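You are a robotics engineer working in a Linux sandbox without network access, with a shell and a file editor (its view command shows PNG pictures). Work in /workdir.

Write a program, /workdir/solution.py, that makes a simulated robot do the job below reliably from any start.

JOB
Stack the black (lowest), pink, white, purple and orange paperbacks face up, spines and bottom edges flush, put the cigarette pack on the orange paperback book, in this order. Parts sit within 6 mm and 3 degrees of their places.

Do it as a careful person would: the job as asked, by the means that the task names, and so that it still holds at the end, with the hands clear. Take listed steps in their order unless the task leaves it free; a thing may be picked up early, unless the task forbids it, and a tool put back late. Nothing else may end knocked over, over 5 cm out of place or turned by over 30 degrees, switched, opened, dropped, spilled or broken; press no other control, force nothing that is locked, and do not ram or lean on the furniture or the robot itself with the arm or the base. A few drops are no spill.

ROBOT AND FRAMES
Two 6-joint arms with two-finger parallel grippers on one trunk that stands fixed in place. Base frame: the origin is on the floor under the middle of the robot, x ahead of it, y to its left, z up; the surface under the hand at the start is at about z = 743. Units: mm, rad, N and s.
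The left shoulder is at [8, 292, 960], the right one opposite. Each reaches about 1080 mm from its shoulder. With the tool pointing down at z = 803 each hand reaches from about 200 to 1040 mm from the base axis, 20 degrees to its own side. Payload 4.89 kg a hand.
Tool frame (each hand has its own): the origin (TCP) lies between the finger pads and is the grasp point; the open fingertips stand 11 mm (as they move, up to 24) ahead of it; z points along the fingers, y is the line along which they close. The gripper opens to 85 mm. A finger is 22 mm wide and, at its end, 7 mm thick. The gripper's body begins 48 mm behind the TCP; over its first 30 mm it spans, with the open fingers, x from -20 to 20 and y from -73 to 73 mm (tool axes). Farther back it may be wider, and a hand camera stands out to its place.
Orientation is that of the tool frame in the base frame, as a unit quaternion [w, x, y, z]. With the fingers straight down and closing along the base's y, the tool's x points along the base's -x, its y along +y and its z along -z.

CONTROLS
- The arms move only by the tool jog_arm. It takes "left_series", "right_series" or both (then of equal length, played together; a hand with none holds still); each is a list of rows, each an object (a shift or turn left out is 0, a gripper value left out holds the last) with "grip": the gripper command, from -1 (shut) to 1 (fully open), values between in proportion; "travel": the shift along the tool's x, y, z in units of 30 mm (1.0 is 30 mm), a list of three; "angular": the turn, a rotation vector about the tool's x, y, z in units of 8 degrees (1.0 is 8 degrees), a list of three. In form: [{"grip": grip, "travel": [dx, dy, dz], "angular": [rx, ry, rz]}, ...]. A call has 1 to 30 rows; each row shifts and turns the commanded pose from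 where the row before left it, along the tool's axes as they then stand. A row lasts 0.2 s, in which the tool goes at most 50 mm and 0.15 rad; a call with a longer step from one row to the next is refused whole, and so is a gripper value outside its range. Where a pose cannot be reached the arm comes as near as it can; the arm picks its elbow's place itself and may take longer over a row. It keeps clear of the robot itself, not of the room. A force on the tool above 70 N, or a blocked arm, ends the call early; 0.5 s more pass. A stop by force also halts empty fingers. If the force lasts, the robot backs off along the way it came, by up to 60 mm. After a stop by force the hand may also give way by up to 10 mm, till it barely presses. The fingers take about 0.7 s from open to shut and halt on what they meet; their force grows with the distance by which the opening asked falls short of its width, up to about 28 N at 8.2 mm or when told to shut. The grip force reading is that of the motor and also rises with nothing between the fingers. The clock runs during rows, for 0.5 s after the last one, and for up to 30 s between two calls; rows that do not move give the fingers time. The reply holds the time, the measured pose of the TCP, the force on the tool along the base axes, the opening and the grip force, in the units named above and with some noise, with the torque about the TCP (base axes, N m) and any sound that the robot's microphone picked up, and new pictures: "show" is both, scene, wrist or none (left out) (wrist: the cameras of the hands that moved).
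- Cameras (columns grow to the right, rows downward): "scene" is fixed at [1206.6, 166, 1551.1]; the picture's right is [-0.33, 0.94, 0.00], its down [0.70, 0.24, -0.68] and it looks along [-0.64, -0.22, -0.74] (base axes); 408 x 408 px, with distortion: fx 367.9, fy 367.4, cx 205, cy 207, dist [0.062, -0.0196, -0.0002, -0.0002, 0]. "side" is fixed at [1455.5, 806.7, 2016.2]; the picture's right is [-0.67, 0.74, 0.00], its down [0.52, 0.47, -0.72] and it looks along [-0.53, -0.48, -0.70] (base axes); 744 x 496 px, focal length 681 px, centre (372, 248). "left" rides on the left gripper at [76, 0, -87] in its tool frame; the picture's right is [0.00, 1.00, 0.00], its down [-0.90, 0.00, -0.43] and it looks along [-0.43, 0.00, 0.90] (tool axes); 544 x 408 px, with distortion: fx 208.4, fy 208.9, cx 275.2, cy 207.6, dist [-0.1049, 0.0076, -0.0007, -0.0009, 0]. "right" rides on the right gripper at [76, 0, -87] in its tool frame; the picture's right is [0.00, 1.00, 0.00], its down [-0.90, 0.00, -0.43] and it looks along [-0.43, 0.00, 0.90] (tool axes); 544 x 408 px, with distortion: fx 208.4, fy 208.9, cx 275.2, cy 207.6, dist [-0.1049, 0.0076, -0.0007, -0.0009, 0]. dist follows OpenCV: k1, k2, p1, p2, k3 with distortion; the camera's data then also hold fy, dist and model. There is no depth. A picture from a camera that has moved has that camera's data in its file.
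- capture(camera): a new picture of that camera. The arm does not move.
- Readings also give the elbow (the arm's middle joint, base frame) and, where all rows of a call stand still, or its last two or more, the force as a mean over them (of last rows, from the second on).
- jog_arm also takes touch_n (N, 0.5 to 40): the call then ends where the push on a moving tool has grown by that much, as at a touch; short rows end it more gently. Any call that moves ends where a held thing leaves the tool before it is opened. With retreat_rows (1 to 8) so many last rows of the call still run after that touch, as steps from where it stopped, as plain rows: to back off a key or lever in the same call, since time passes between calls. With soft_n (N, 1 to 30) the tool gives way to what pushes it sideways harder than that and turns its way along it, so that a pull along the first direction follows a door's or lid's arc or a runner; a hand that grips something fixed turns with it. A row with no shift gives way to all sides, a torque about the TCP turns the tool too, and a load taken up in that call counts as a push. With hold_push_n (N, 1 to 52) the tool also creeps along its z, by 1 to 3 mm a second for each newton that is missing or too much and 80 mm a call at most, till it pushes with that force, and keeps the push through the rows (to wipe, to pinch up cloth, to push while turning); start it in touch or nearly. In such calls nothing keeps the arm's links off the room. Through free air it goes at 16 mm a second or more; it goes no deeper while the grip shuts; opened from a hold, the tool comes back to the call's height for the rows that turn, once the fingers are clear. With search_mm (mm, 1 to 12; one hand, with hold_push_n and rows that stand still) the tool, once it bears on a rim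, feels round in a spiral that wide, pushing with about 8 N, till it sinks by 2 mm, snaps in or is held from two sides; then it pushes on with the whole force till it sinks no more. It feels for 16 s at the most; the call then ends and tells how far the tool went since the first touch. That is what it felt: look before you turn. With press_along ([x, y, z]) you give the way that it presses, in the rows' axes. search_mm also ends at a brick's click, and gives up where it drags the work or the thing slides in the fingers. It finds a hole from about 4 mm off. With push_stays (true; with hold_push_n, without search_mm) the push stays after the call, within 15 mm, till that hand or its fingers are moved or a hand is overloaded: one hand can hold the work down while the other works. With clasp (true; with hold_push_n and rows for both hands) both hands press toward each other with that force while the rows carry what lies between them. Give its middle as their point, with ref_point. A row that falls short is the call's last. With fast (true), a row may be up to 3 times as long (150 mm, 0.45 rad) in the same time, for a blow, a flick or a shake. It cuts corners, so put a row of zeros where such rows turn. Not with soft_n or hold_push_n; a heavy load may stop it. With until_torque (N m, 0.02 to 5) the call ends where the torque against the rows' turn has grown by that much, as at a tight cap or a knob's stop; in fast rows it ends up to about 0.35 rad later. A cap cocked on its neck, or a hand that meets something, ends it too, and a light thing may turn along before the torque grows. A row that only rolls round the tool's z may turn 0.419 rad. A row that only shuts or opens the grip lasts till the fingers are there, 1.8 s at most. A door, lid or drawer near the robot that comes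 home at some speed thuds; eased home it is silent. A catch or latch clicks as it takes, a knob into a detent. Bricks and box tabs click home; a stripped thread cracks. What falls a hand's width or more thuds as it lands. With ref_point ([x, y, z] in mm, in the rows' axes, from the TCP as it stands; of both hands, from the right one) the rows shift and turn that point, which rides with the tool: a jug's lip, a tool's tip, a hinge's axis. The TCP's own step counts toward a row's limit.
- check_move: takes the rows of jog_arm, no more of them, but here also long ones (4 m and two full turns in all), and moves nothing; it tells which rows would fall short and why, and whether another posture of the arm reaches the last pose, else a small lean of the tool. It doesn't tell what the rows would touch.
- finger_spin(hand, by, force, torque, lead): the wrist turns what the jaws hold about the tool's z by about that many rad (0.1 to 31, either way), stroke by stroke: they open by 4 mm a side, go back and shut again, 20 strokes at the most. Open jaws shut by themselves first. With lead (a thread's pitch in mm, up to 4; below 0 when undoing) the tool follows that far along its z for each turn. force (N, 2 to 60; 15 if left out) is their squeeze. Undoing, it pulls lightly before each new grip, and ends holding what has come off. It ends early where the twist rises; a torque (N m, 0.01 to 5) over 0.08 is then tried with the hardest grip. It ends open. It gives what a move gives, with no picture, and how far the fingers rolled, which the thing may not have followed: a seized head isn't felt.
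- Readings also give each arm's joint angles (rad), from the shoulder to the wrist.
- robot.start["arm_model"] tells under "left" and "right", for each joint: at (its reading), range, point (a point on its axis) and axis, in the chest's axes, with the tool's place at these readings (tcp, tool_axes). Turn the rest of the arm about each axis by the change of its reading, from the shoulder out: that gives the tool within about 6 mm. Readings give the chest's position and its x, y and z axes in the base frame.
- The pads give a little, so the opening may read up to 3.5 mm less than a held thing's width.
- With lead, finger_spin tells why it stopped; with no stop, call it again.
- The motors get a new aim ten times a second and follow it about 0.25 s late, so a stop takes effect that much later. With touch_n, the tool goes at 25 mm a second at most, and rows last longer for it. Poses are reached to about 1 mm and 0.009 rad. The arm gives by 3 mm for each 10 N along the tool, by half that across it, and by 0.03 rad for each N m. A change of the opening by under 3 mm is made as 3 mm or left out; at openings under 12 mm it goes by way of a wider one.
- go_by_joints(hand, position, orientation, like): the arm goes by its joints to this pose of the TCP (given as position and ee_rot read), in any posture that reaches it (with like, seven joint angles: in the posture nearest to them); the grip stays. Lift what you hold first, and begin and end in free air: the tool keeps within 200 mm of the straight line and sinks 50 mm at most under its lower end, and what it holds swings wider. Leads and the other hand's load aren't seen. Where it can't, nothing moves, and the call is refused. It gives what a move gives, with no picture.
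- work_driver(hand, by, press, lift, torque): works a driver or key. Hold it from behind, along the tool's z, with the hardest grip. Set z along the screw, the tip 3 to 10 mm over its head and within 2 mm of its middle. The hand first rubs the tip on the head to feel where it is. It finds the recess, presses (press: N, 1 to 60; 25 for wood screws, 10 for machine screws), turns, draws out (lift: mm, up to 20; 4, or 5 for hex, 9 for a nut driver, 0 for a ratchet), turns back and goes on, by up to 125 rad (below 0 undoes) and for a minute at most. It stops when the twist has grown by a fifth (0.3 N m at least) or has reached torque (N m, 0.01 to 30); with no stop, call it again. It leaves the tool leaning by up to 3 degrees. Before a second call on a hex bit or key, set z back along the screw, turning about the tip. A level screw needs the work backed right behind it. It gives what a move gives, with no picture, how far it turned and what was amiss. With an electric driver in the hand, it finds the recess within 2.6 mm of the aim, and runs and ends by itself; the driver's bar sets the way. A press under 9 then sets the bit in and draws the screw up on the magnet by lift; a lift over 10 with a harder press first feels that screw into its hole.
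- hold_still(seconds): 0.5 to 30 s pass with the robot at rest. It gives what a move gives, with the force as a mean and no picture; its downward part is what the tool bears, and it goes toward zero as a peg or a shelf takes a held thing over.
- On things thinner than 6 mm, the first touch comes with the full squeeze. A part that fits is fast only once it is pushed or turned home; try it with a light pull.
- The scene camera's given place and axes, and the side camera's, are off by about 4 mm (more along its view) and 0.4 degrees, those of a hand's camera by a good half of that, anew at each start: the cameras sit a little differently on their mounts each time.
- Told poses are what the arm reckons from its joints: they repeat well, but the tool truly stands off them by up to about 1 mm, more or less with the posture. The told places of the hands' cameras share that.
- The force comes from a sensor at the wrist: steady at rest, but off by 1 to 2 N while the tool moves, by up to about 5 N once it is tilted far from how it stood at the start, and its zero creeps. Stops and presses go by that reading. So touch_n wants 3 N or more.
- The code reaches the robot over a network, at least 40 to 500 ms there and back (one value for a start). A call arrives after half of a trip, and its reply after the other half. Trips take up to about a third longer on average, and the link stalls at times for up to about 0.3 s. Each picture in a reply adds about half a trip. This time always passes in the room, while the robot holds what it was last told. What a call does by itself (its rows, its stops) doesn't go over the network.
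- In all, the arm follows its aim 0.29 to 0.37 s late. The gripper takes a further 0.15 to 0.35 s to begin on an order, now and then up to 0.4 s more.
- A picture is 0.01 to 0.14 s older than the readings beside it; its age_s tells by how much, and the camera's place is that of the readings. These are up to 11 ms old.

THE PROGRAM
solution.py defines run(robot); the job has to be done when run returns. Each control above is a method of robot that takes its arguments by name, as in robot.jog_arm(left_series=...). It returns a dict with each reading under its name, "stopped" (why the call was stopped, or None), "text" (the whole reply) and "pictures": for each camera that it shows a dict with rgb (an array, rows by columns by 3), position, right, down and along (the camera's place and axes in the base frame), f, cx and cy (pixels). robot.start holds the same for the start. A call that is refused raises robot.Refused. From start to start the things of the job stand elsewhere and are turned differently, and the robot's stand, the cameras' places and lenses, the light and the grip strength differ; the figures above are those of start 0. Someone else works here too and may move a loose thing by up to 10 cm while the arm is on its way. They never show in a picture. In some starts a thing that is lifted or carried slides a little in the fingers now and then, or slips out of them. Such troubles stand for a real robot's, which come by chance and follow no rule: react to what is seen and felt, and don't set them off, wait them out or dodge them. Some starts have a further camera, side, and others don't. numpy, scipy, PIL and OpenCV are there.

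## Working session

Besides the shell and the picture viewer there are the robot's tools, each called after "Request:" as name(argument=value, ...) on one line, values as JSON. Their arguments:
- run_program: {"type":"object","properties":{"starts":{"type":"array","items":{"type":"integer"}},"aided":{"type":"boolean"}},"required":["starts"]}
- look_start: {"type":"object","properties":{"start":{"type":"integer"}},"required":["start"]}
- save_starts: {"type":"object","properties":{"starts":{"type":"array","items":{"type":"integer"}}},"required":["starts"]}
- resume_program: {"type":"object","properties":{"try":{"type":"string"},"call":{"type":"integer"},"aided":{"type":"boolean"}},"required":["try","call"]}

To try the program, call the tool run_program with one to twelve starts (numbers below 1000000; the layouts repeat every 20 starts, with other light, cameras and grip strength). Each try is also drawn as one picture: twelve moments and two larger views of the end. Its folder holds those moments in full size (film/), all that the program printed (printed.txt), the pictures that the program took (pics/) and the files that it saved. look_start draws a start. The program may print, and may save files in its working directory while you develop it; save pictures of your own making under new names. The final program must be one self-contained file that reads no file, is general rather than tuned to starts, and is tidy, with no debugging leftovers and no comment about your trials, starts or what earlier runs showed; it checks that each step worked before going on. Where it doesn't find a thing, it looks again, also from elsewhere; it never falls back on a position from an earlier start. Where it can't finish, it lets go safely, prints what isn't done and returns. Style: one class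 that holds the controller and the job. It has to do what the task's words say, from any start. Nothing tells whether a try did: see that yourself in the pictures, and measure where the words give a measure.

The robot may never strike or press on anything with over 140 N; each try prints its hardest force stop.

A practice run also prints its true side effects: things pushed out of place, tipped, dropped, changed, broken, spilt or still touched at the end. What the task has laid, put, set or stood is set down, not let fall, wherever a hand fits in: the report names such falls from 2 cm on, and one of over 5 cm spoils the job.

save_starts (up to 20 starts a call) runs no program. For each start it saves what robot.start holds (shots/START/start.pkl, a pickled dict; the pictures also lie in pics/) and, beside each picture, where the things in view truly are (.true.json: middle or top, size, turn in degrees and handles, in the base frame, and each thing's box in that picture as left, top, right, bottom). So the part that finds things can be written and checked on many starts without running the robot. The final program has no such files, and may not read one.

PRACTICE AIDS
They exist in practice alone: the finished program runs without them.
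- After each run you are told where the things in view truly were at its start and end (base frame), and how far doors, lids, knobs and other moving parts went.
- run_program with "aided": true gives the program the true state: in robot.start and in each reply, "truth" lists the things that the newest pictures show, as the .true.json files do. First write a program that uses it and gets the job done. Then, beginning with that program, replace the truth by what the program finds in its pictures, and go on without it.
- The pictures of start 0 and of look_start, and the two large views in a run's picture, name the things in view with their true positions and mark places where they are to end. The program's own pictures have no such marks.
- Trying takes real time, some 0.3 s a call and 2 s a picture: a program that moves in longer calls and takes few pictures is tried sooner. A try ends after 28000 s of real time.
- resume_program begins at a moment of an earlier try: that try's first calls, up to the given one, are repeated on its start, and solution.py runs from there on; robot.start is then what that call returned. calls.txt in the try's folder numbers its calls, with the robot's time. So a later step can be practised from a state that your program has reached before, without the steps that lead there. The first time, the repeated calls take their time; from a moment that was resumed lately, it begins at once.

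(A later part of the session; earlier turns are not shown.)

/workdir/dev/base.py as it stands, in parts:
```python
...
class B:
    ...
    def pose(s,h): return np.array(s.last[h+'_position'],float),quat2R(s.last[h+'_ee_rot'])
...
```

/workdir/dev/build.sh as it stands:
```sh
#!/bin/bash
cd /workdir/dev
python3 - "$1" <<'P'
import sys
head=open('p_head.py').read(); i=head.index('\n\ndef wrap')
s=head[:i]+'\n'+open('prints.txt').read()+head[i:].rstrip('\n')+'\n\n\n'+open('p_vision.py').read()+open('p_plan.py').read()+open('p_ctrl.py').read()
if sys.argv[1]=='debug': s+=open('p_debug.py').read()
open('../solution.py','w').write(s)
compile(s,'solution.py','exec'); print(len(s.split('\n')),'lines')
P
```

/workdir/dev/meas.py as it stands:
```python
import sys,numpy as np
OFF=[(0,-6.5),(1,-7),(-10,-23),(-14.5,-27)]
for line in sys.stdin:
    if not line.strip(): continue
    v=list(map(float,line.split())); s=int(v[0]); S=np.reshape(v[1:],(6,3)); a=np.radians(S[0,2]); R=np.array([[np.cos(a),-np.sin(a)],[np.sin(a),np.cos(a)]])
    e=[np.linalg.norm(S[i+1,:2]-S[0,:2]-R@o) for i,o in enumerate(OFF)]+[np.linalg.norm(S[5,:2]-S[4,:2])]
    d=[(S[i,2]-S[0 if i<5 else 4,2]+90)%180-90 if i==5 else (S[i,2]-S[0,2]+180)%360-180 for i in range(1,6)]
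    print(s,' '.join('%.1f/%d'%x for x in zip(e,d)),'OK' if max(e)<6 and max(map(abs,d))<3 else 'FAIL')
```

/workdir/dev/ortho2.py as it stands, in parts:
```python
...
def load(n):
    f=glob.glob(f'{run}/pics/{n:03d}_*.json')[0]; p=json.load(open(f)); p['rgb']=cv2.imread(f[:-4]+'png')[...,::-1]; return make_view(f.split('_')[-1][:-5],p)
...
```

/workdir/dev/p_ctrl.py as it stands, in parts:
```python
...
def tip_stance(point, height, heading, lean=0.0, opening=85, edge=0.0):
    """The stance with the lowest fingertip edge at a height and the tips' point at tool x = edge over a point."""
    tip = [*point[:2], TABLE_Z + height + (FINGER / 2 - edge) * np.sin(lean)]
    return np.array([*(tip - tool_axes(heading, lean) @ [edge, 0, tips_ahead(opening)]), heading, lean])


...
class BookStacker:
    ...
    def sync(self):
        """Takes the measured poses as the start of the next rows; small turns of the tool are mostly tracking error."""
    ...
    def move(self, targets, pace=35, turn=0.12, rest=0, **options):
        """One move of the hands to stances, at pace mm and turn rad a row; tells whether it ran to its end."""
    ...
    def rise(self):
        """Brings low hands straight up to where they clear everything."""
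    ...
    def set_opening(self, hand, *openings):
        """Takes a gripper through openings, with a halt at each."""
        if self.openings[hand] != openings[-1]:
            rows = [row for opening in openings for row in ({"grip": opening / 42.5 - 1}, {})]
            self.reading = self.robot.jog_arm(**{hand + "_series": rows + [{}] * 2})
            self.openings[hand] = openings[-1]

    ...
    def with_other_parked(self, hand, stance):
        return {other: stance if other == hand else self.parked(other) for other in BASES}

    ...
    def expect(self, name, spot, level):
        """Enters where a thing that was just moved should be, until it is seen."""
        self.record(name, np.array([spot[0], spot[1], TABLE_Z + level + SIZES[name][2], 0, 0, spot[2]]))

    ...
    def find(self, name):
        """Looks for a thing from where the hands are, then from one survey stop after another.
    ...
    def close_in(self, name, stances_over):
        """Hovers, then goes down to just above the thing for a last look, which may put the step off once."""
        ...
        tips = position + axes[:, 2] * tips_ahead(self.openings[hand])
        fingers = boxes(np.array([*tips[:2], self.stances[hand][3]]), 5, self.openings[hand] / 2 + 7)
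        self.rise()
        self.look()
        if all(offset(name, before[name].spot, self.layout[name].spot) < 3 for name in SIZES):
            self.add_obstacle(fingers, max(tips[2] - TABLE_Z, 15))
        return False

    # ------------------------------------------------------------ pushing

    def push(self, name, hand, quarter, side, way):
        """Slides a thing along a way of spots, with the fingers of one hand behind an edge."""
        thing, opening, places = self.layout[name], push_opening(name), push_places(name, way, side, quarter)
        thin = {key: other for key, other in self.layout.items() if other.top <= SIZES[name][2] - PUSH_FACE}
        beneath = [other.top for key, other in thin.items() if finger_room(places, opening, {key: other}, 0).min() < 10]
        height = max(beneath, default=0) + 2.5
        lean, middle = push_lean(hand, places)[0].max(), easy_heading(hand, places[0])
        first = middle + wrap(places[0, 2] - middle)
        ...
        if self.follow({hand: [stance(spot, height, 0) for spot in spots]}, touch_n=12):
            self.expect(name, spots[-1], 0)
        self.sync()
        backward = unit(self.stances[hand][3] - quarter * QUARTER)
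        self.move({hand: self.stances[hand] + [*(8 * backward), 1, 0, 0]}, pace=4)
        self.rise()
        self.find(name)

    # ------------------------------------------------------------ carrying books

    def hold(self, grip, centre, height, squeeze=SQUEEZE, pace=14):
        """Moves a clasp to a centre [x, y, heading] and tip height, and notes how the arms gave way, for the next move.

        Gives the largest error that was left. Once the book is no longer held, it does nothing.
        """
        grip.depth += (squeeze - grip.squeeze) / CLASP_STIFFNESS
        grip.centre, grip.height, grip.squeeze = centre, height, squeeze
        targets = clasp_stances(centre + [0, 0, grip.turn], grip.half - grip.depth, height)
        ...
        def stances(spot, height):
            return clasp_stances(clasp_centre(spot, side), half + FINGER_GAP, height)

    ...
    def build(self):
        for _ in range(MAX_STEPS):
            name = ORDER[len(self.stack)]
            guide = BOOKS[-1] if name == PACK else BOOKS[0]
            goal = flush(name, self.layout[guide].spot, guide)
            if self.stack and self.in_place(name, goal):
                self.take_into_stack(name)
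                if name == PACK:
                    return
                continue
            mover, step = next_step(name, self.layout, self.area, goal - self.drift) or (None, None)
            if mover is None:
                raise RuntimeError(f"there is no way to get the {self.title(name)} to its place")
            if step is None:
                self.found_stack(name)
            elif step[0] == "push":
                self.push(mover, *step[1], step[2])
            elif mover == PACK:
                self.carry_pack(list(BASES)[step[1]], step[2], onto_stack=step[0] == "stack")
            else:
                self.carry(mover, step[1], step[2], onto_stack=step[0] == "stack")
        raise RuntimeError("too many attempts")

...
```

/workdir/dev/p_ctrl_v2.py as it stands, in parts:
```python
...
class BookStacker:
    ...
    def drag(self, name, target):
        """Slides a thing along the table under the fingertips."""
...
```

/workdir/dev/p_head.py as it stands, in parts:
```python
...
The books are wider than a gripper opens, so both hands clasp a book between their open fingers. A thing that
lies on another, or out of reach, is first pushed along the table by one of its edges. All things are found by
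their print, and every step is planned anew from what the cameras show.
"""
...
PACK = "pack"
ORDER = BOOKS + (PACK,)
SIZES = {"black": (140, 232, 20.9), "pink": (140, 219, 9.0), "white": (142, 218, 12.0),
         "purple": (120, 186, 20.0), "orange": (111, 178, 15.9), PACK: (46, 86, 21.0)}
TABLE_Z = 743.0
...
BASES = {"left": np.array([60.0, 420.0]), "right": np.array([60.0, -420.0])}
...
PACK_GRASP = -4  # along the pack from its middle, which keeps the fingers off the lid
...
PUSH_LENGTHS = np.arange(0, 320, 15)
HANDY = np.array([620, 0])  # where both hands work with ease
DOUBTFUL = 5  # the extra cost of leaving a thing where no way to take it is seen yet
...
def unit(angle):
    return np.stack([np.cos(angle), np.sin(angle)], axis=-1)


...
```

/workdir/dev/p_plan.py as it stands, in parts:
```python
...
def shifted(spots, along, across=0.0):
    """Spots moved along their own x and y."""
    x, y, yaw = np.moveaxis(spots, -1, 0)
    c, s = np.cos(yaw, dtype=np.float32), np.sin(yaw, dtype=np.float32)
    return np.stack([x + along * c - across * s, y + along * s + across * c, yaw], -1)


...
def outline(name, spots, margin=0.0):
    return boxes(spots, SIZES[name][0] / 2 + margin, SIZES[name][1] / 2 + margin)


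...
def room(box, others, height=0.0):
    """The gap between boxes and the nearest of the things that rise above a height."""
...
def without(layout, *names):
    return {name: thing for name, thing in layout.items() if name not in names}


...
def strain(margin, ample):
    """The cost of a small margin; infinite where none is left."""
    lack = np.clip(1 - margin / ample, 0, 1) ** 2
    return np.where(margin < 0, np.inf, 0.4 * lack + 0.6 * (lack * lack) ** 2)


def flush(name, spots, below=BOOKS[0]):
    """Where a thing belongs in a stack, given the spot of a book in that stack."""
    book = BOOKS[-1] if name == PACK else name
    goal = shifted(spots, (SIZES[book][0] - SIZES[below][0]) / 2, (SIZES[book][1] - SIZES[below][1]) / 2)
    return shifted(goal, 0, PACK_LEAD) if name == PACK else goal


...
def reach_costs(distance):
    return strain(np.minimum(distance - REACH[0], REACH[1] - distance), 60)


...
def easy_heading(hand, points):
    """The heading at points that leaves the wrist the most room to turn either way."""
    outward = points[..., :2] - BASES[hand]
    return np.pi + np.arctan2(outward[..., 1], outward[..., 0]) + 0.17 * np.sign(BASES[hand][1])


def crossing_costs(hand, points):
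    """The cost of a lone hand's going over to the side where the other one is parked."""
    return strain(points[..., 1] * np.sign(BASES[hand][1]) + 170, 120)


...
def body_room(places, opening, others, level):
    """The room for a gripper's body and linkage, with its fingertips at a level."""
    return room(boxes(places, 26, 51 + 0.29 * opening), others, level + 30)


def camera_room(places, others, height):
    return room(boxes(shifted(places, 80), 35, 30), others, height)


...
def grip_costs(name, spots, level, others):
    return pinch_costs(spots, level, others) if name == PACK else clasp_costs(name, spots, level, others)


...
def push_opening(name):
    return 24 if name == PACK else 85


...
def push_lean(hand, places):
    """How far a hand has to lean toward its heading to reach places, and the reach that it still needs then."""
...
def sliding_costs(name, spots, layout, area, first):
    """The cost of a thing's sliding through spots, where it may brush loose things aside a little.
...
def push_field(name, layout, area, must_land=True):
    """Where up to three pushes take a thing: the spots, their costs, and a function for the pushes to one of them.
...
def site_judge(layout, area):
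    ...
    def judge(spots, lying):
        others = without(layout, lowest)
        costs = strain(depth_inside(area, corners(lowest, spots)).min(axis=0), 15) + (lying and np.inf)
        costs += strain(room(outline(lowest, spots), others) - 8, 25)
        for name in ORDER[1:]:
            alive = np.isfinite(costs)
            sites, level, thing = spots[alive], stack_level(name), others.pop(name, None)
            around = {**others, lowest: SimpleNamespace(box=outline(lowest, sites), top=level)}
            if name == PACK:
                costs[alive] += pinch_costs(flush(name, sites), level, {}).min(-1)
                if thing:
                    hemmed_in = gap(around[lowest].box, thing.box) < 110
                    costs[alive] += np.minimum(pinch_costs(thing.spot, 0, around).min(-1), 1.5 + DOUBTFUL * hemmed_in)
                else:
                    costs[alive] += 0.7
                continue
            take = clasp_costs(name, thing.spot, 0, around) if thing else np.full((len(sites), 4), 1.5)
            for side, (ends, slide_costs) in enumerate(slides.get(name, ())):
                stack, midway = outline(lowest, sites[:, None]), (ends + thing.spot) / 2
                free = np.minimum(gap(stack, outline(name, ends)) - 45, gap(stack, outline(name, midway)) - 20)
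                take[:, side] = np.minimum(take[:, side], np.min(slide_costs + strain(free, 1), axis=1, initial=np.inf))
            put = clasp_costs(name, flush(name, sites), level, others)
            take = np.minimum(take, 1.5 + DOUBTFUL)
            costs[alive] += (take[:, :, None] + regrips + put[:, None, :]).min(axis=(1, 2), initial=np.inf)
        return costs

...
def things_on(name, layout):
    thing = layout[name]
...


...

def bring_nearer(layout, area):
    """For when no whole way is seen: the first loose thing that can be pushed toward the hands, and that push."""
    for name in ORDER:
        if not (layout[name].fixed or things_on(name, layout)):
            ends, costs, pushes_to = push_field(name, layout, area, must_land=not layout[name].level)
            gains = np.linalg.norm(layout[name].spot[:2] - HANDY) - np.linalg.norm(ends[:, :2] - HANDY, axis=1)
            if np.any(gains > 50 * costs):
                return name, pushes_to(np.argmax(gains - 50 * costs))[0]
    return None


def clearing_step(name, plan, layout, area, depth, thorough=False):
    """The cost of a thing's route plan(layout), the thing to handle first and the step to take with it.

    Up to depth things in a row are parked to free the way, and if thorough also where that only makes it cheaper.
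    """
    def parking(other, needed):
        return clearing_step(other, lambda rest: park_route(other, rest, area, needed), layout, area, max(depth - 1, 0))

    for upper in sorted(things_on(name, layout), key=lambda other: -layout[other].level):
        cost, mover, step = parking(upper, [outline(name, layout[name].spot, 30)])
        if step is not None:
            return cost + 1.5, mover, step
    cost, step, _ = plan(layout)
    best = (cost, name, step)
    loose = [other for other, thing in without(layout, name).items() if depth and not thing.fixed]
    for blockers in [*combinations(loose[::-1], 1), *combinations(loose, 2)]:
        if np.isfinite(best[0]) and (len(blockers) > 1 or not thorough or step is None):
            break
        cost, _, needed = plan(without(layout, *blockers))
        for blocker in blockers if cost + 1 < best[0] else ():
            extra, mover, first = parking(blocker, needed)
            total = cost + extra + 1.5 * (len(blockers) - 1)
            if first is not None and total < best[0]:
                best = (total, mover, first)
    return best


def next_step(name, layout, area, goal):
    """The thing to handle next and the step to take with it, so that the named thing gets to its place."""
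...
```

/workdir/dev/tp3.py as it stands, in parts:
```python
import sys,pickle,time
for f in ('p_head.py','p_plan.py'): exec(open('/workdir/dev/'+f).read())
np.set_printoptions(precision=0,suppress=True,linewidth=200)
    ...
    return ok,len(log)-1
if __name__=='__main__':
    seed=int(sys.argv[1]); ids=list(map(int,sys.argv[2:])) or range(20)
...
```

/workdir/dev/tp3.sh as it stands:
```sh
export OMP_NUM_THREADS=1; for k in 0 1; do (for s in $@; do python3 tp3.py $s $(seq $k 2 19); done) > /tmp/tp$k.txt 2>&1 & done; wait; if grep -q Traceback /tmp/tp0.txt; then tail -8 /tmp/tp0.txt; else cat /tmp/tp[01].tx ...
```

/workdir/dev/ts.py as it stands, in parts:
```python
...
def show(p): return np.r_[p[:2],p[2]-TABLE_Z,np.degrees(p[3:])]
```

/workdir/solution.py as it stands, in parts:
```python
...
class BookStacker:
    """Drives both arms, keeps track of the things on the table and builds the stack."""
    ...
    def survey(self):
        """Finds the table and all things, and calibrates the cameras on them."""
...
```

View /workdir/dev/m.png

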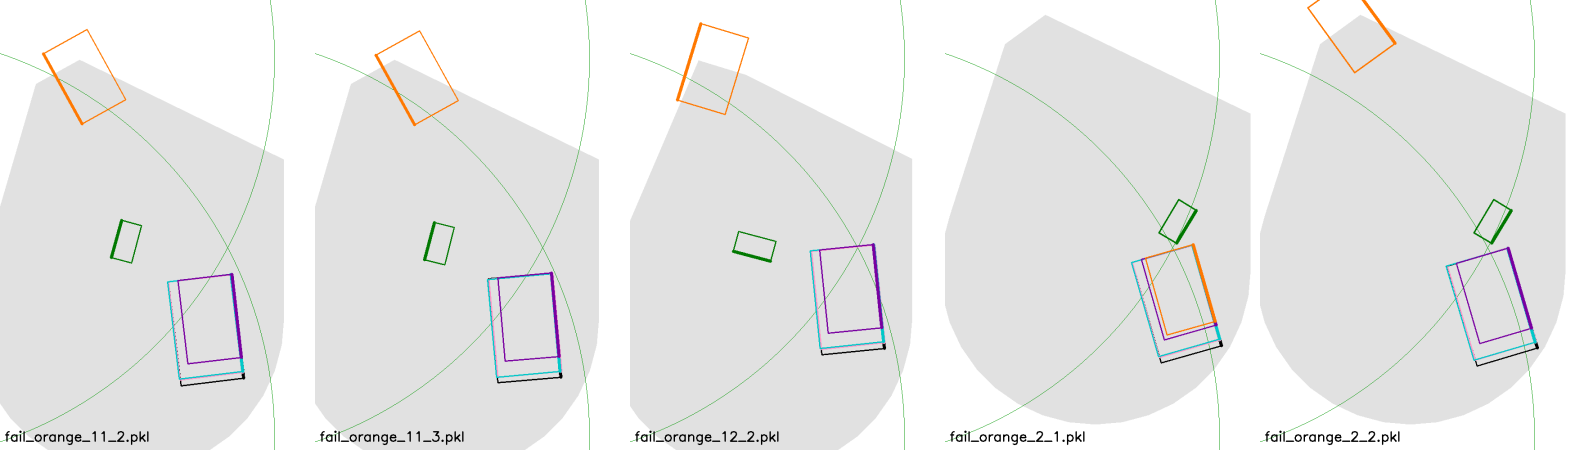

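```bash
cd /workdir/dev && cp p_plan.py p_plan_v5.py && cp p_head.py p_head_v5.py && cp p_ctrl.py p_ctrl_v6.py && python3 - <<'P'
s=open('p_plan.py').read()
old=s[s.index('def bring_nearer'):s.index('def clearing_step')]
new='''def drag_clear(name, layout, area):
    """A short drag by its top that takes a thing into the open or toward the hands; None if there is none."""
    thing, others, opening = layout[name], without(layout, name), push_opening(name)
    shifts = 0.4 * SIZES[name][0] * unit(np.radians(np.arange(0, 360, 15)))  # after which a finger is still on it
    ways = thing.spot + np.linspace(0, 1, 4)[:, None, None] * np.pad(shifts, ((0, 0), (0, 1)))
    ease = 2 * np.minimum(room(outline(name, ways), others), 60) - np.linalg.norm(ways[..., :2] - HANDY, axis=-1)
    gains = ease[-1] - ease[0] - 10 * sliding_costs(name, ways, layout, area, first=True).max(axis=0)
    way, options = ways[:, np.argmax(gains)], []
    for hand in BASES:
        for twist in np.radians(np.arange(-135, 136, 15)):
            heading = easy_heading(hand, way[0]) + twist
            places = way * [1, 1, 0] + [0, 0, heading]
            lean, distance = push_lean(hand, places)
            free = np.minimum(body_room(places, opening, others, thing.top),
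                              camera_room(places, others, 24 if lean.max() > 0.1 else 75))
            cost = np.max(reach_costs(distance) + crossing_costs(hand, places) + strain(free - 4, 30))
            options.append((cost + abs(twist) / 10, (hand, heading, lean.max())))
    cost, posture = min(options)
    return ("drag", posture, way[-1]) if gains.max() > 10 and np.isfinite(cost) else None


def bring_nearer(layout, area):
    """For when no whole way is seen: the first loose thing that can be pushed toward the hands, and that push.

    A thing that is too hemmed in to be pushed or taken is dragged.
    """
    for name in ORDER:
        thing = layout[name]
        if thing.fixed or things_on(name, layout):
            continue
        ends, costs, pushes_to = push_field(name, layout, area, must_land=not thing.level)
        gains = np.linalg.norm(thing.spot[:2] - HANDY) - np.linalg.norm(ends[:, :2] - HANDY, axis=1)
        if np.any(gains > 50 * costs):
            return name, pushes_to(np.argmax(gains - 50 * costs))[0]
        if thing.level < 15 and np.isinf(grip_costs(name, thing.spot, thing.level, without(layout, name))).all():
            step = drag_clear(name, layout, area)
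            if step is not None:
                return name, step
    return None


'''
s=s.replace(old,new)
s=s.replace("SimpleNamespace(box=outline(lowest, sites), top=level)","SimpleNamespace(box=outline(lowest, sites, 6), top=level)")
open('p_plan.py','w').write(s)

s=open('p_ctrl.py').read()
new='''    def drag(self, name, hand, heading, lean, end):
        """Slides a thing toward a spot under the fingertips of one hand."""
        opening, press = push_opening(name), PACK_DRAG_PRESS if name == PACK else DRAG_PRESS

        def stance(spot, height):
            return tip_stance(shifted(spot, 0, PACK_GRASP * (name == PACK)), height, heading, lean, opening)

        self.set_opening(hand, opening)
        if not self.close_in(name, lambda spot, height: self.with_other_parked(hand, stance(spot, height))):
            return
        thing = self.layout[name]
        face = thing.pose[2] - TABLE_Z
        self.sync()
        touched = not self.move({hand: stance(thing.spot, face - 6)}, pace=3, touch_n=4)
        if touched and abs(self.stances[hand][2] - stance(thing.spot, face)[2]) < 6:
            self.move({hand: self.stances[hand]}, rest=4, hold_push_n=press)
            self.move({hand: self.stances[hand] + [*(end - thing.spot)[:2], 0, 0, 0]}, pace=7, hold_push_n=press)
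            self.expect(name, end, thing.level)
        self.rise()
        self.find(name)

    # ------------------------------------------------------------ carrying books
'''
s=s.replace("    # ------------------------------------------------------------ carrying books\n",new)
s=s.replace("    # ------------------------------------------------------------ pushing\n","    # ------------------------------------------------------------ pushing and dragging\n")
s=s.replace('''                self.push(mover, *step[1], step[2])
''','''                self.push(mover, *step[1], step[2])
            elif step[0] == "drag":
                self.drag(mover, *step[1], step[2])
''')
open('p_ctrl.py','w').write(s)

s=open('p_head.py').read()
s=s.replace("HANDY = np.array","DRAG_PRESS = 26\nPACK_DRAG_PRESS = 8\nHANDY = np.array")
s=s.replace('''lies on another, or out of reach, is first pushed along the table by one of its edges. All things are found by
their print, and every step is planned anew from what the cameras show.''','''lies on another, or out of reach, is first pushed along the table by one of its edges, or dragged by its top where
no finger fits behind it. All things are found by their print, and every step is planned anew from what the
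cameras show.''')
open('p_head.py','w').write(s)
P
bash build.sh debug; python3 - <<'P'
import sys; sys.argv=['x']
exec(open('/workdir/dev/tp3.py').read().replace("if __name__=='__main__':","if 0:"))
import glob
for f in sorted(glob.glob('/tmp/fail_orange_*.pkl')):
    n,lay,area=pickle.load(open(f,'rb')); out=[]
    for k in range(5):
        t0=time.time(); r=next_step(n,lay,area,flush(n,lay['black'].spot))
        if r is None: out.append('FAIL'); break
        m,st=r
        if st[0]!='drag': out.append('%s %s %s %.0fs'%(m,st[0],st[1],time.time()-t0)); break
        out.append('drag %s %s hd %.0f lean %.0f by %s %.0fs'%(m,st[1][0],np.degrees(st[1][1]),np.degrees(st[1][2]),(st[2]-lay[m].spot)[:2],time.time()-t0))
        lay[m].spot=lay[m].spot+.8*(st[2]-lay[m].spot); lay[m].box=outline(m,lay[m].spot)
    print(f,out)
P
```

```text
1622 lines
/tmp/fail_orange_11_2.pkl ['drag orange left hd 185 lean 0 by [  0. -44.] 2s', "orange push ('left', 2, np.int64(0)) 1s"]
/tmp/fail_orange_11_3.pkl ['drag orange left hd 185 lean 0 by [  0. -44.] 2s', "orange push ('left', 2, np.int64(0)) 1s"]
/tmp/fail_orange_12_2.pkl ['drag orange left hd 247 lean 0 by [  0. -44.] 2s', "orange push ('left', 0, np.int64(2)) 1s"]
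/tmp/fail_orange_2_1.pkl ['drag pack left hd 106 lean 6 by [-13.  13.] 1s', 'pack carry 0 0s']
/tmp/fail_orange_2_2.pkl ['drag orange left hd 198 lean 0 by [  0. -44.] 2s', "orange push ('left', 2, np.int64(2)) 1s"]
```

```bash
cd /workdir && sed -n 40,62p runs/031_start511/calls.txt | tr '\n' ';'
```

```text
40 105.3 s jog_arm;41 105.5 s capture;42 105.9 s capture;43 106.2 s capture;44 116.7 s jog_arm;45 121.3 s jog_arm;46 121.6 s capture;47 122.0 s capture;48 122.3 s capture;49 125.6 s jog_arm;50 125.8 s capture;51 126.2 s capture;52 129.1 s jog_arm;53 130.4 s jog_arm;54 133.7 s jog_arm;55 135.0 s jog_arm;56 137.1 s jog_arm;57 139.2 s jog_arm;58 141.5 s jog_arm;59 144.1 s jog_arm;60 146.4 s jog_arm;61 148.7 s jog_arm;62 150.0 s jog_arm;
```

Request:
resume_program(try="031_start511", call=43)

```text
start 511: the program ran to its end; ended at 655 s after 288 calls; force stops 0; side effects: none; picture: runs/032_start511/film.png
truly, at the start (base frame, mm): black paperback book middle [664.0, -367.0, 755.0], turned 100.0 degrees; pale pink paperback book middle [598.0, -278.0, 745.0], turned 150.0 degrees; white paperback book middle [410.0, -158.0, 746.0], turned 157.0 degrees; purple paperback book middle [637.0, 31.0, 748.0], turned -143.0 degrees; orange paperback book middle [521.0, 313.0, 747.0], turned 29.0 degrees; cigarette pack middle [871.0, -84.0, 753.0], turned -38.0 degrees; cover of the black paperback book middle [664.0, -367.0, 771.0], turned to -0.0 degrees (shut 0.0, open 180.0); front half of the black paperback book middle [664.0, -367.0, 765.0], turned to -0.0 degrees (shut 0.0, open 180.0); cover of the purple paperback book middle [637.0, 31.0, 762.0], turned to -0.0 degrees (shut 0.0, open 180.0); front half of the purple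 paperback book middle [637.0, 31.0, 757.0], turned to -0.0 degrees (shut 0.0, open 180.0); cover of the pale pink paperback book middle [598.0, -278.0, 751.0], turned to -0.0 degrees (shut 0.0, open 180.0); front half of the pale pink paperback book middle [598.0, -278.0, 749.0], turned to -0.0 degrees (shut 0.0, open 180.0); cover of the orange paperback book middle [521.0, 313.0, 758.0], turned to -0.0 degrees (shut 0.0, open 180.0); front half of the orange paperback book middle [521.0, 313.0, 754.0], turned to -0.0 degrees (shut 0.0, open 180.0); cover of the white paperback book middle [410.0, -158.0, 754.0], turned to -0.0 degrees (shut 0.0, open 180.0); front half of the white paperback book middle [410.0, -158.0, 751.0], turned to -0.0 degrees (shut 0.0, open 180.0)
truly, at the end (base frame, mm): black paperback book middle [808.0, -187.0, 748.0], turned -175.0 degrees; pale pink paperback book middle [807.0, -180.0, 766.0], turned -174.0 degrees; white paperback book middle [806.0, -180.0, 776.0], turned -174.0 degrees; purple paperback book middle [816.0, -163.0, 790.0], turned -174.0 degrees; orange paperback book middle [821.0, -158.0, 809.0], turned -174.0 degrees; cigarette pack middle [821.0, -158.0, 831.0], turned -174.0 degrees; wooden book rack middle [505.0, 610.0, 808.0], turned -180.0 degrees; book middle [515.0, 685.0, 857.0], turned 90.0 degrees; cover of the yellow paperback book middle [752.0, 462.0, 775.0], turned to -0.0 degrees (shut 0.0, open 180.0); front half of the yellow paperback book middle [752.0, 462.0, 772.0], turned to -0.0 degrees (shut 0.0, open 180.0); yellow paperback book middle [752.0, 462.0, 765.0], turned 86.0 degrees; cover of the blue paperback book middle [750.0, 465.0, 760.0], turned to -0.0 degrees (shut 0.0, open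 180.0); front half of the blue paperback book middle [750.0, 465.0, 756.0], turned to -0.0 degrees (shut 0.0, open 180.0); blue paperback book middle [750.0, 465.0, 747.0], turned 94.0 degrees; cigarette pack lid middle [825.0, -200.0, 834.0], turned to -0.0 degrees (shut 0.0, open 150.0); cover of the white paperback book middle [806.0, -180.0, 784.0], turned to -0.0 degrees (shut 0.0, open 180.0)
truly, parts that move: cover of the black paperback book turns from 0 (shut) to 180 (open) degrees: -0 at the start, -0 to -0 on the way, -0 at the end; front half of the black paperback book turns from 0 (shut) to 180 (open) degrees: -0 at the start, -0 to -0 on the way, -0 at the end; cover of the purple paperback book turns from 0 (shut) to 180 (open) degrees: -0 at the start, -0 to -0 on the way, -0 at the end; front half of the purple paperback book turns from 0 (shut) to 180 (open) degrees: -0 at the start, -0 to -0 on the way, -0 at the end; cover of the pale pink paperback book turns from 0 (shut) to 180 (open) degrees: -0 at the start, -0 to -0 on the way, -0 at the end; front half of the pale pink paperback book turns from 0 (shut) to 180 (open) degrees: -0 at the start, -0 to -0 on the way, -0 at the end; cover of the orange paperback book turns from 0 (shut) to 180 (open) degrees: -0 at the start, -0 to -0 on the way, -0 at the end; front half of the orange paperback book turns from 0 (shut) to 180 (open) degrees: -0 at the start, -0 to -0 on the way, -0 at the end
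stack 6 plans 12 ["follow False {'touch_n': 4} {'left': (array(["] real 633s
```

```bash
cd /workdir && grep -n "PLAN" runs/032_start511/log.txt | cut -c1-150; awk '/PLAN orange/{f=1} f' runs/032_start511/log.txt | grep -v "hold (" | head -30 | cut -c1-260; python3 dev/meas.py <<E
511 808 -187 -175 807 -180 -174 806 -180 -174 816 -163 -174 821 -158 -174 821 -158 -174
E
cd dev; (for w in black pack purple white; do WHO=$w bash tp3.sh 1; cp /tmp/tpall.txt /tmp/tpall_$w.txt; done) > /tmp/mc1.txt 2>&1 &
```

```text
8:  12   132 PLAN black -> pack ('carry', '1', '(740.0 80.0 -75.0)') 8.0s
19:  35   199 PLAN black -> black ('push', "('right', 0, np.int64(1))", '(889.9 -195.7 169.2)') 6.8s
25:  49   244 PLAN black -> black ('push', "('right', 2, np.int64(2))", '(806.9 -180.9 -174.1)') 4.4s
30:  62   274 PLAN black -> black None 1.3s
33:  66   283 PLAN pink -> pink ('stack', '3', '(807.9 -179.7 -174.5)') 0.6s
52:  98   337 PLAN white -> white ('stack', '3', '(807.2 -179.4 -174.5)') 0.9s
75: 134   397 PLAN purple -> purple ('stack', '3', '(817.2 -162.5 -174.5)') 1.0s
95: 166   450 PLAN orange -> orange ('drag', "('left', np.float64(3.219977809877102), np.float64(0.0))", '(545.2 331.0 29.4)') 1.3s
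103: 182   477 PLAN orange -> orange ('push', "('left', 2, np.int64(0))", '(482.7 302.2 46.4)') 1.0s
108: 195   498 PLAN orange -> orange ('carry', '0', '(480.0 180.0 120.0)') 1.0s
126: 226   552 PLAN orange -> orange ('stack', '3', '(821.4 -158.1 -174.5)') 1.1s
148: 261   609 PLAN pack -> pack ('stack', '1', '(821.6 -162.3 -173.9)') 2.9s
 166   450 PLAN orange -> orange ('drag', "('left', np.float64(3.219977809877102), np.float64(0.0))", '(545.2 331.0 29.4)') 1.3s
 170   460      see True orange (545.6 375.6 29.2) lv0.0  cov 1.00 [25, 6, 27] d[ 0.4  0.1  0.  -0.2] z15.9 tilt 0.5 moved 0.9
 170   460      see True pack (740.4 79.5 -75.1) lv0.0  cov 1.00 [10, 6, 12] d[-0.2  2.1  0.   2.6] z21.0 tilt 0.6 moved 4.1
 174   465    close_in True orange cov 0.74 [20, 7] d[ 0.7  0.6 -1.5  0.4] z14.4 tilt 1.4
 175   469       STOP stopped in row 12 (left hand): the force on the tool changed by as much as was asked; the commanded 
 175   469       follow False {'touch_n': 4} {'left': (array([-0.2, -0.3,  5.9]), array([0.4, 0.1, 1.2]), array([184.5,   0. ]))}
 178   475       STOP stopped in row 3 (left hand): the held thing left the tool; the commanded pose is now the measured o
 182   477      see True orange (547.2 339.9 29.2) lv0.0  cov 1.00 [24, 5, 27] d[ 2.   9.   0.  -0.2] z15.9 tilt 0.3 moved 9.5
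 182   477 PLAN orange -> orange ('push', "('left', 2, np.int64(0))", '(482.7 302.2 46.4)') 1.0s
 186   482      see True orange (547.3 339.8 29.1) lv0.0  cov 1.00 [24, 5, 25] d[ 0.2 -0.1  0.7 -0. ] z16.6 tilt 0.7 moved 0.3
 188   488       follow True {'touch_n': 5} {'left': (array([ 0.6, -0.2,  0.1]), array([ 0. ,  0.7, -0.1]), array([209.1,   0. ]))}
 190   494       follow True {'touch_n': 12} {'left': (array([-0.1,  0.4, -0.4]), array([ 0.7,  0.9, -0.4]), array([226.4,   0. ]))}
 195   498      see True orange (485.1 299.9 46.3) lv0.0  cov 0.96 [26, 20, 26] d[ 2.3 -2.3 -0.7 -0.1] z15.2 tilt 1.1 moved 3.4
 195   498 PLAN orange -> orange ('carry', '0', '(480.0 180.0 120.0)') 1.0s
 199   508      see True orange (485.4 299.5 46.4) lv0.0  cov 1.00 [25, 9, 27] d[ 0.3 -0.   0.4  0. ] z16.3 tilt 0.6 moved 0.5
 203   513    close_in True orange cov 0.70 [2, 17] d[-0.9  1.1  0.5  0.1] z16.4 tilt 0.6
 204   516       follow True {'touch_n': 5} {'left': (array([0.4, 0.1, 0. ]), array([ 0.4, -0.1,  0. ]), array([46.4,  2.5])), 'right': (array([ 0.1,  1.1, -0.2]), array([ 0. , -0.1,  0. ]), array([226.4,   2.5]))}
 226   552      see True orange (478.6 179.5 120.0) lv0.0  cov 1.00 [25, 26, 27] d[-1.4 -0.5  0.   0. ] z15.9 tilt 0.5 moved 1.5
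 226   552 PLAN orange -> orange ('stack', '3', '(821.4 -158.1 -174.5)') 1.1s
 230   559      see True orange (478.5 179.3 120.5) lv0.0  cov 1.00 [24, 3, 27] d[ 0.3 -0.2  0.1  0. ] z16.0 tilt 0.6 moved 1.1
 234   564    close_in True orange cov 0.93 [25] d[-0.1  1.3 -0.1 -1.1] z15.8 tilt 0.5
 235   568       follow True {'touch_n': 5} {'left': (array([ 0.6, -0.6, -0.1]), array([-0.1,  0.8,  0.1]), array([30.5,  2.5])), 'right': (array([0.1, 0.7, 0.5]), array([-0.4, -0.2,  0.1]), array([210.5,   2.5]))}
 249   590    stack_unmoved True cov 0.74 [47, 46] d[-0.6  0.2 -1.4  0. ] z60.5 tilt 0.5
 249   590    centre_for [0. 0. 0.] cov 0.89 [17, 12] d[-0.8  0.4 -0.9 -0.6] z86.7 tilt 1.8
 261   609      see True orange (819.9 -157.2 -173.9) lv61.9  cov 1.00 [24, 27, 12] d[-1.5  0.9 -0.   0.6] z77.8 tilt 0.5 moved 2.9
 261   609   in_place orange True off 1.9 [ 0.4 -0.8  0.6]
 261   609 PLAN pack -> pack ('stack', '1', '(821.6 -162.3 -173.9)') 2.9s
 266   619      see True pack (740.1 79.9 -74.5) lv0.0  cov 1.00 [13, 10, 12] d[-0.   0.3 -0.5  0.4] z20.5 tilt 0.4 moved 0.9
 270   624    close_in True pack cov 0.85 [9, 10] d[-0.1  0.4  0.6 -0.8] z21.6 tilt 1.7
 271   627       follow True {'touch_n': 5} {'right': (array([-0.1,  1. , -0.1]), array([-0.2,  0.2,  0.3]), array([195.5,   0. ]))}
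511 0.7/1 0.4/1 0.2/1 1.2/1 0.0/0 OK
```

View /workdir/runs/032_start511/film.png

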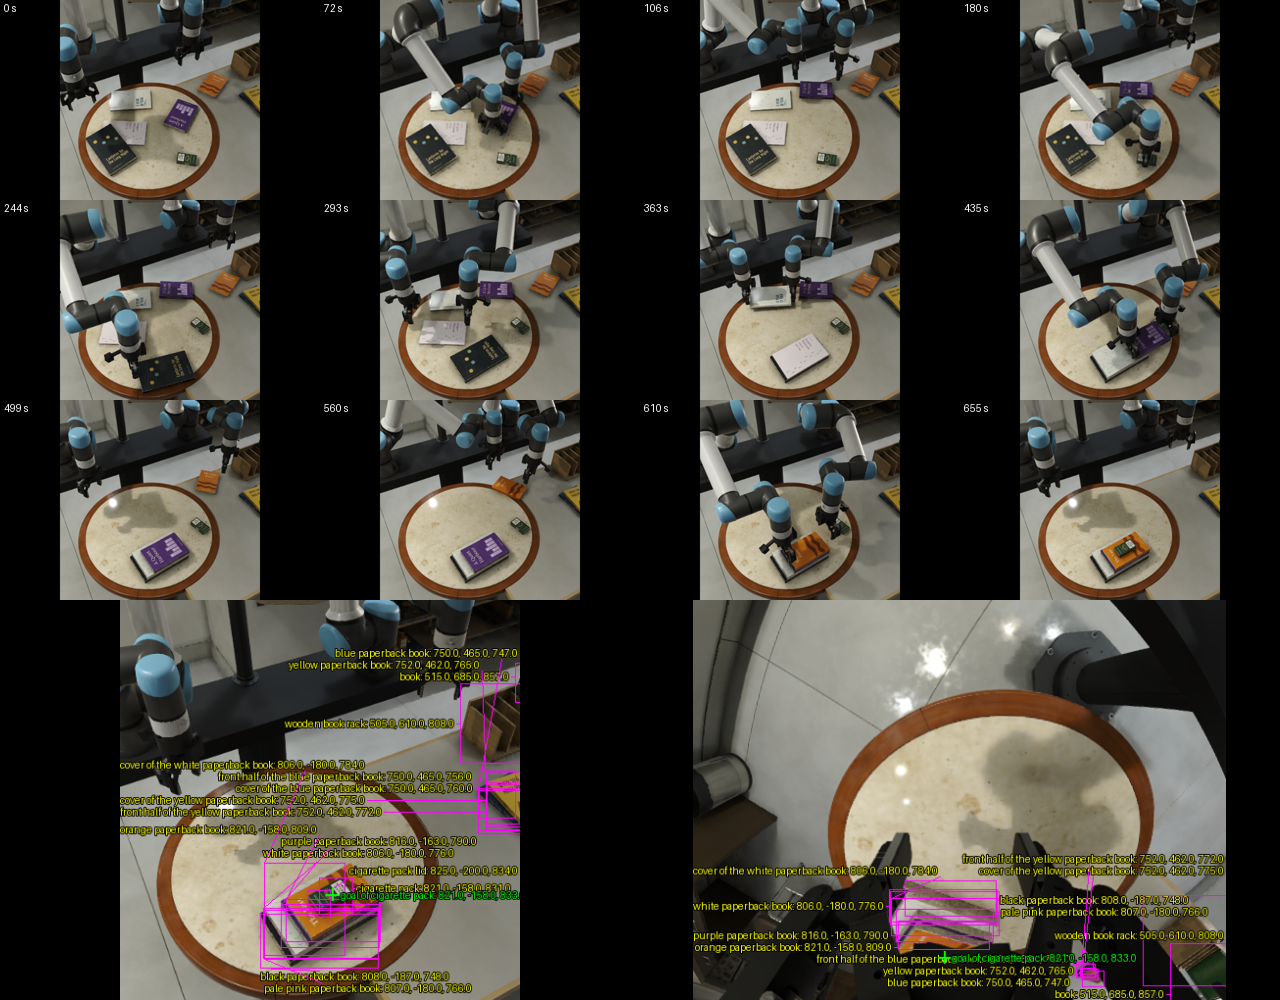

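```bash
sleep 570; cat /tmp/mc1.txt | cut -c1-330
```

```text
20
6 1 OK 22 160s/23s pa:li0[-23 -18   0] pa:li3[-28 186 -45] bl:ro1[147  28  34] <black moved [67. 66.] to rel [ 184. -125.  126.]> bl:DRAGr[ -6 -23] bl:DRAGr[-15 -26] pa:C0[780  40] wh:ro1[ 6  7 -2] pa:C0[800 100] pa:C1[ 780 -260] pi:ro1[146 187   0] pi:li3[-135 -181    0] pi:ri3[-112  -96  -21] bl:ri2[-61  67  13] bl:ri2[-68  77
13 1 OK 18 131s/43s pu:lo0[ 61  -2 -14] pu:lo1[ 76 142 -24] bl:ro2[ 41 279 -41] <black moved [ 63. -39.] to rel [144.  22.  61.]> bl:DRAGr[-43  12] pi:ri2[-68  29   0] pi:C3(-28>44) bl:ri0[ -23 -257   62] bl:ri2[-128  119   41] site[ 733 -208  165] pi:S3(44>-14) wh:S3(-31>-14) pu:li3[-75 -70   0] pu:S3(-39>-14) or:li2[ -73 -159 
```

```bash
sleep 570; cat /tmp/mc1.txt | cut -c1-330
```

```text
20
6 1 OK 22 160s/23s pa:li0[-23 -18   0] pa:li3[-28 186 -45] bl:ro1[147  28  34] <black moved [67. 66.] to rel [ 184. -125.  126.]> bl:DRAGr[ -6 -23] bl:DRAGr[-15 -26] pa:C0[780  40] wh:ro1[ 6  7 -2] pa:C0[800 100] pa:C1[ 780 -260] pi:ro1[146 187   0] pi:li3[-135 -181    0] pi:ri3[-112  -96  -21] bl:ri2[-61  67  13] bl:ri2[-68  77
13 1 OK 18 131s/43s pu:lo0[ 61  -2 -14] pu:lo1[ 76 142 -24] bl:ro2[ 41 279 -41] <black moved [ 63. -39.] to rel [144.  22.  61.]> bl:DRAGr[-43  12] pi:ri2[-68  29   0] pi:C3(-28>44) bl:ri0[ -23 -257   62] bl:ri2[-128  119   41] site[ 733 -208  165] pi:S3(44>-14) wh:S3(-31>-14) pu:li3[-75 -70   0] pu:S3(-39>-14) or:li2[ -73 -159 
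19
4 1 OK 15 28s/9s pu:C1(-4>-45) bl:ro2[128 279 -45] site[ 723 -105   43] <pack moved [-74.  45.] to rel [ 143.  197. -158.]> pi:ri3[-89 -80 -28] pi:S0(21>-47) wh:ro0[105 -57 -28] wh:S0(38>-47) pu:S1(-45>42) or:S0(-18>-47) pa:lS3[ 68 -96  28] pa:lS3[ 35 -27   0] pa:DRAGl[ 3 13] pa:ri1[-30  34 -10] pa:li1[-117  136    0] pa:S1[ 727
13 1 FAIL 15 79s/14s pu:lo0[ 61  -3 -14] <pack moved [73.  1.] to rel [240. 163. 115.]> pu:lo1[ 82 163   0] bl:ro2[ 43 272 -41] pi:ri2[-69  27   0] pi:C3(-27>30) bl:ri0[ -31 -240   58] bl:ri2[-108  124   38] site[ 728 -166  158] pi:S3(30>-22) wh:S3(-31>-22) pu:li3[ -66 -135    0] pu:S3(-18>-22) or:li2[ -77 -160  -41] or:S3(38>-2
```

```bash
for i in $(seq 57); do [ -f /tmp/tpall_white.txt ] && break; sleep 10; done; cat /tmp/mc1.txt | cut -c1-330
```

```text
20
6 1 OK 22 160s/23s pa:li0[-23 -18   0] pa:li3[-28 186 -45] bl:ro1[147  28  34] <black moved [67. 66.] to rel [ 184. -125.  126.]> bl:DRAGr[ -6 -23] bl:DRAGr[-15 -26] pa:C0[780  40] wh:ro1[ 6  7 -2] pa:C0[800 100] pa:C1[ 780 -260] pi:ro1[146 187   0] pi:li3[-135 -181    0] pi:ri3[-112  -96  -21] bl:ri2[-61  67  13] bl:ri2[-68  77
13 1 OK 18 131s/43s pu:lo0[ 61  -2 -14] pu:lo1[ 76 142 -24] bl:ro2[ 41 279 -41] <black moved [ 63. -39.] to rel [144.  22.  61.]> bl:DRAGr[-43  12] pi:ri2[-68  29   0] pi:C3(-28>44) bl:ri0[ -23 -257   62] bl:ri2[-128  119   41] site[ 733 -208  165] pi:S3(44>-14) wh:S3(-31>-14) pu:li3[-75 -70   0] pu:S3(-39>-14) or:li2[ -73 -159 
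19
4 1 OK 15 28s/9s pu:C1(-4>-45) bl:ro2[128 279 -45] site[ 723 -105   43] <pack moved [-74.  45.] to rel [ 143.  197. -158.]> pi:ri3[-89 -80 -28] pi:S0(21>-47) wh:ro0[105 -57 -28] wh:S0(38>-47) pu:S1(-45>42) or:S0(-18>-47) pa:lS3[ 68 -96  28] pa:lS3[ 35 -27   0] pa:DRAGl[ 3 13] pa:ri1[-30  34 -10] pa:li1[-117  136    0] pa:S1[ 727
13 1 FAIL 15 79s/14s pu:lo0[ 61  -3 -14] <pack moved [73.  1.] to rel [240. 163. 115.]> pu:lo1[ 82 163   0] bl:ro2[ 43 272 -41] pi:ri2[-69  27   0] pi:C3(-27>30) bl:ri0[ -31 -240   58] bl:ri2[-108  124   38] site[ 728 -166  158] pi:S3(30>-22) wh:S3(-31>-22) pu:li3[ -66 -135    0] pu:S3(-18>-22) or:li2[ -77 -160  -41] or:S3(38>-2
20
20
```

```bash
cd /workdir/dev && cat > exp_drag2.py <<'P'


def run(robot):
    job=BookStacker(robot); job.survey()
    for name in (PACK,PACK,PACK,'black','black'):
        r=drag_clear(name,job.layout,job.area)
        if r is None: print(name,'none'); continue
        a=job.layout[name].spot.copy(); job.drag(name,*r[1],r[2]); b=job.layout[name].spot
        print(name,r[1][0],'hd %.0f lean %.0f'%tuple(np.degrees(r[1][1:])),'asked',(r[2]-a)[:2].round(),'got',(b-a)[:2].round(),'turn %.0f'%np.degrees(b[2]-a[2]))
    job.rise()
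P
bash build.sh final; cat exp_drag2.py >> ../solution.py
```

```text
1524 lines
```

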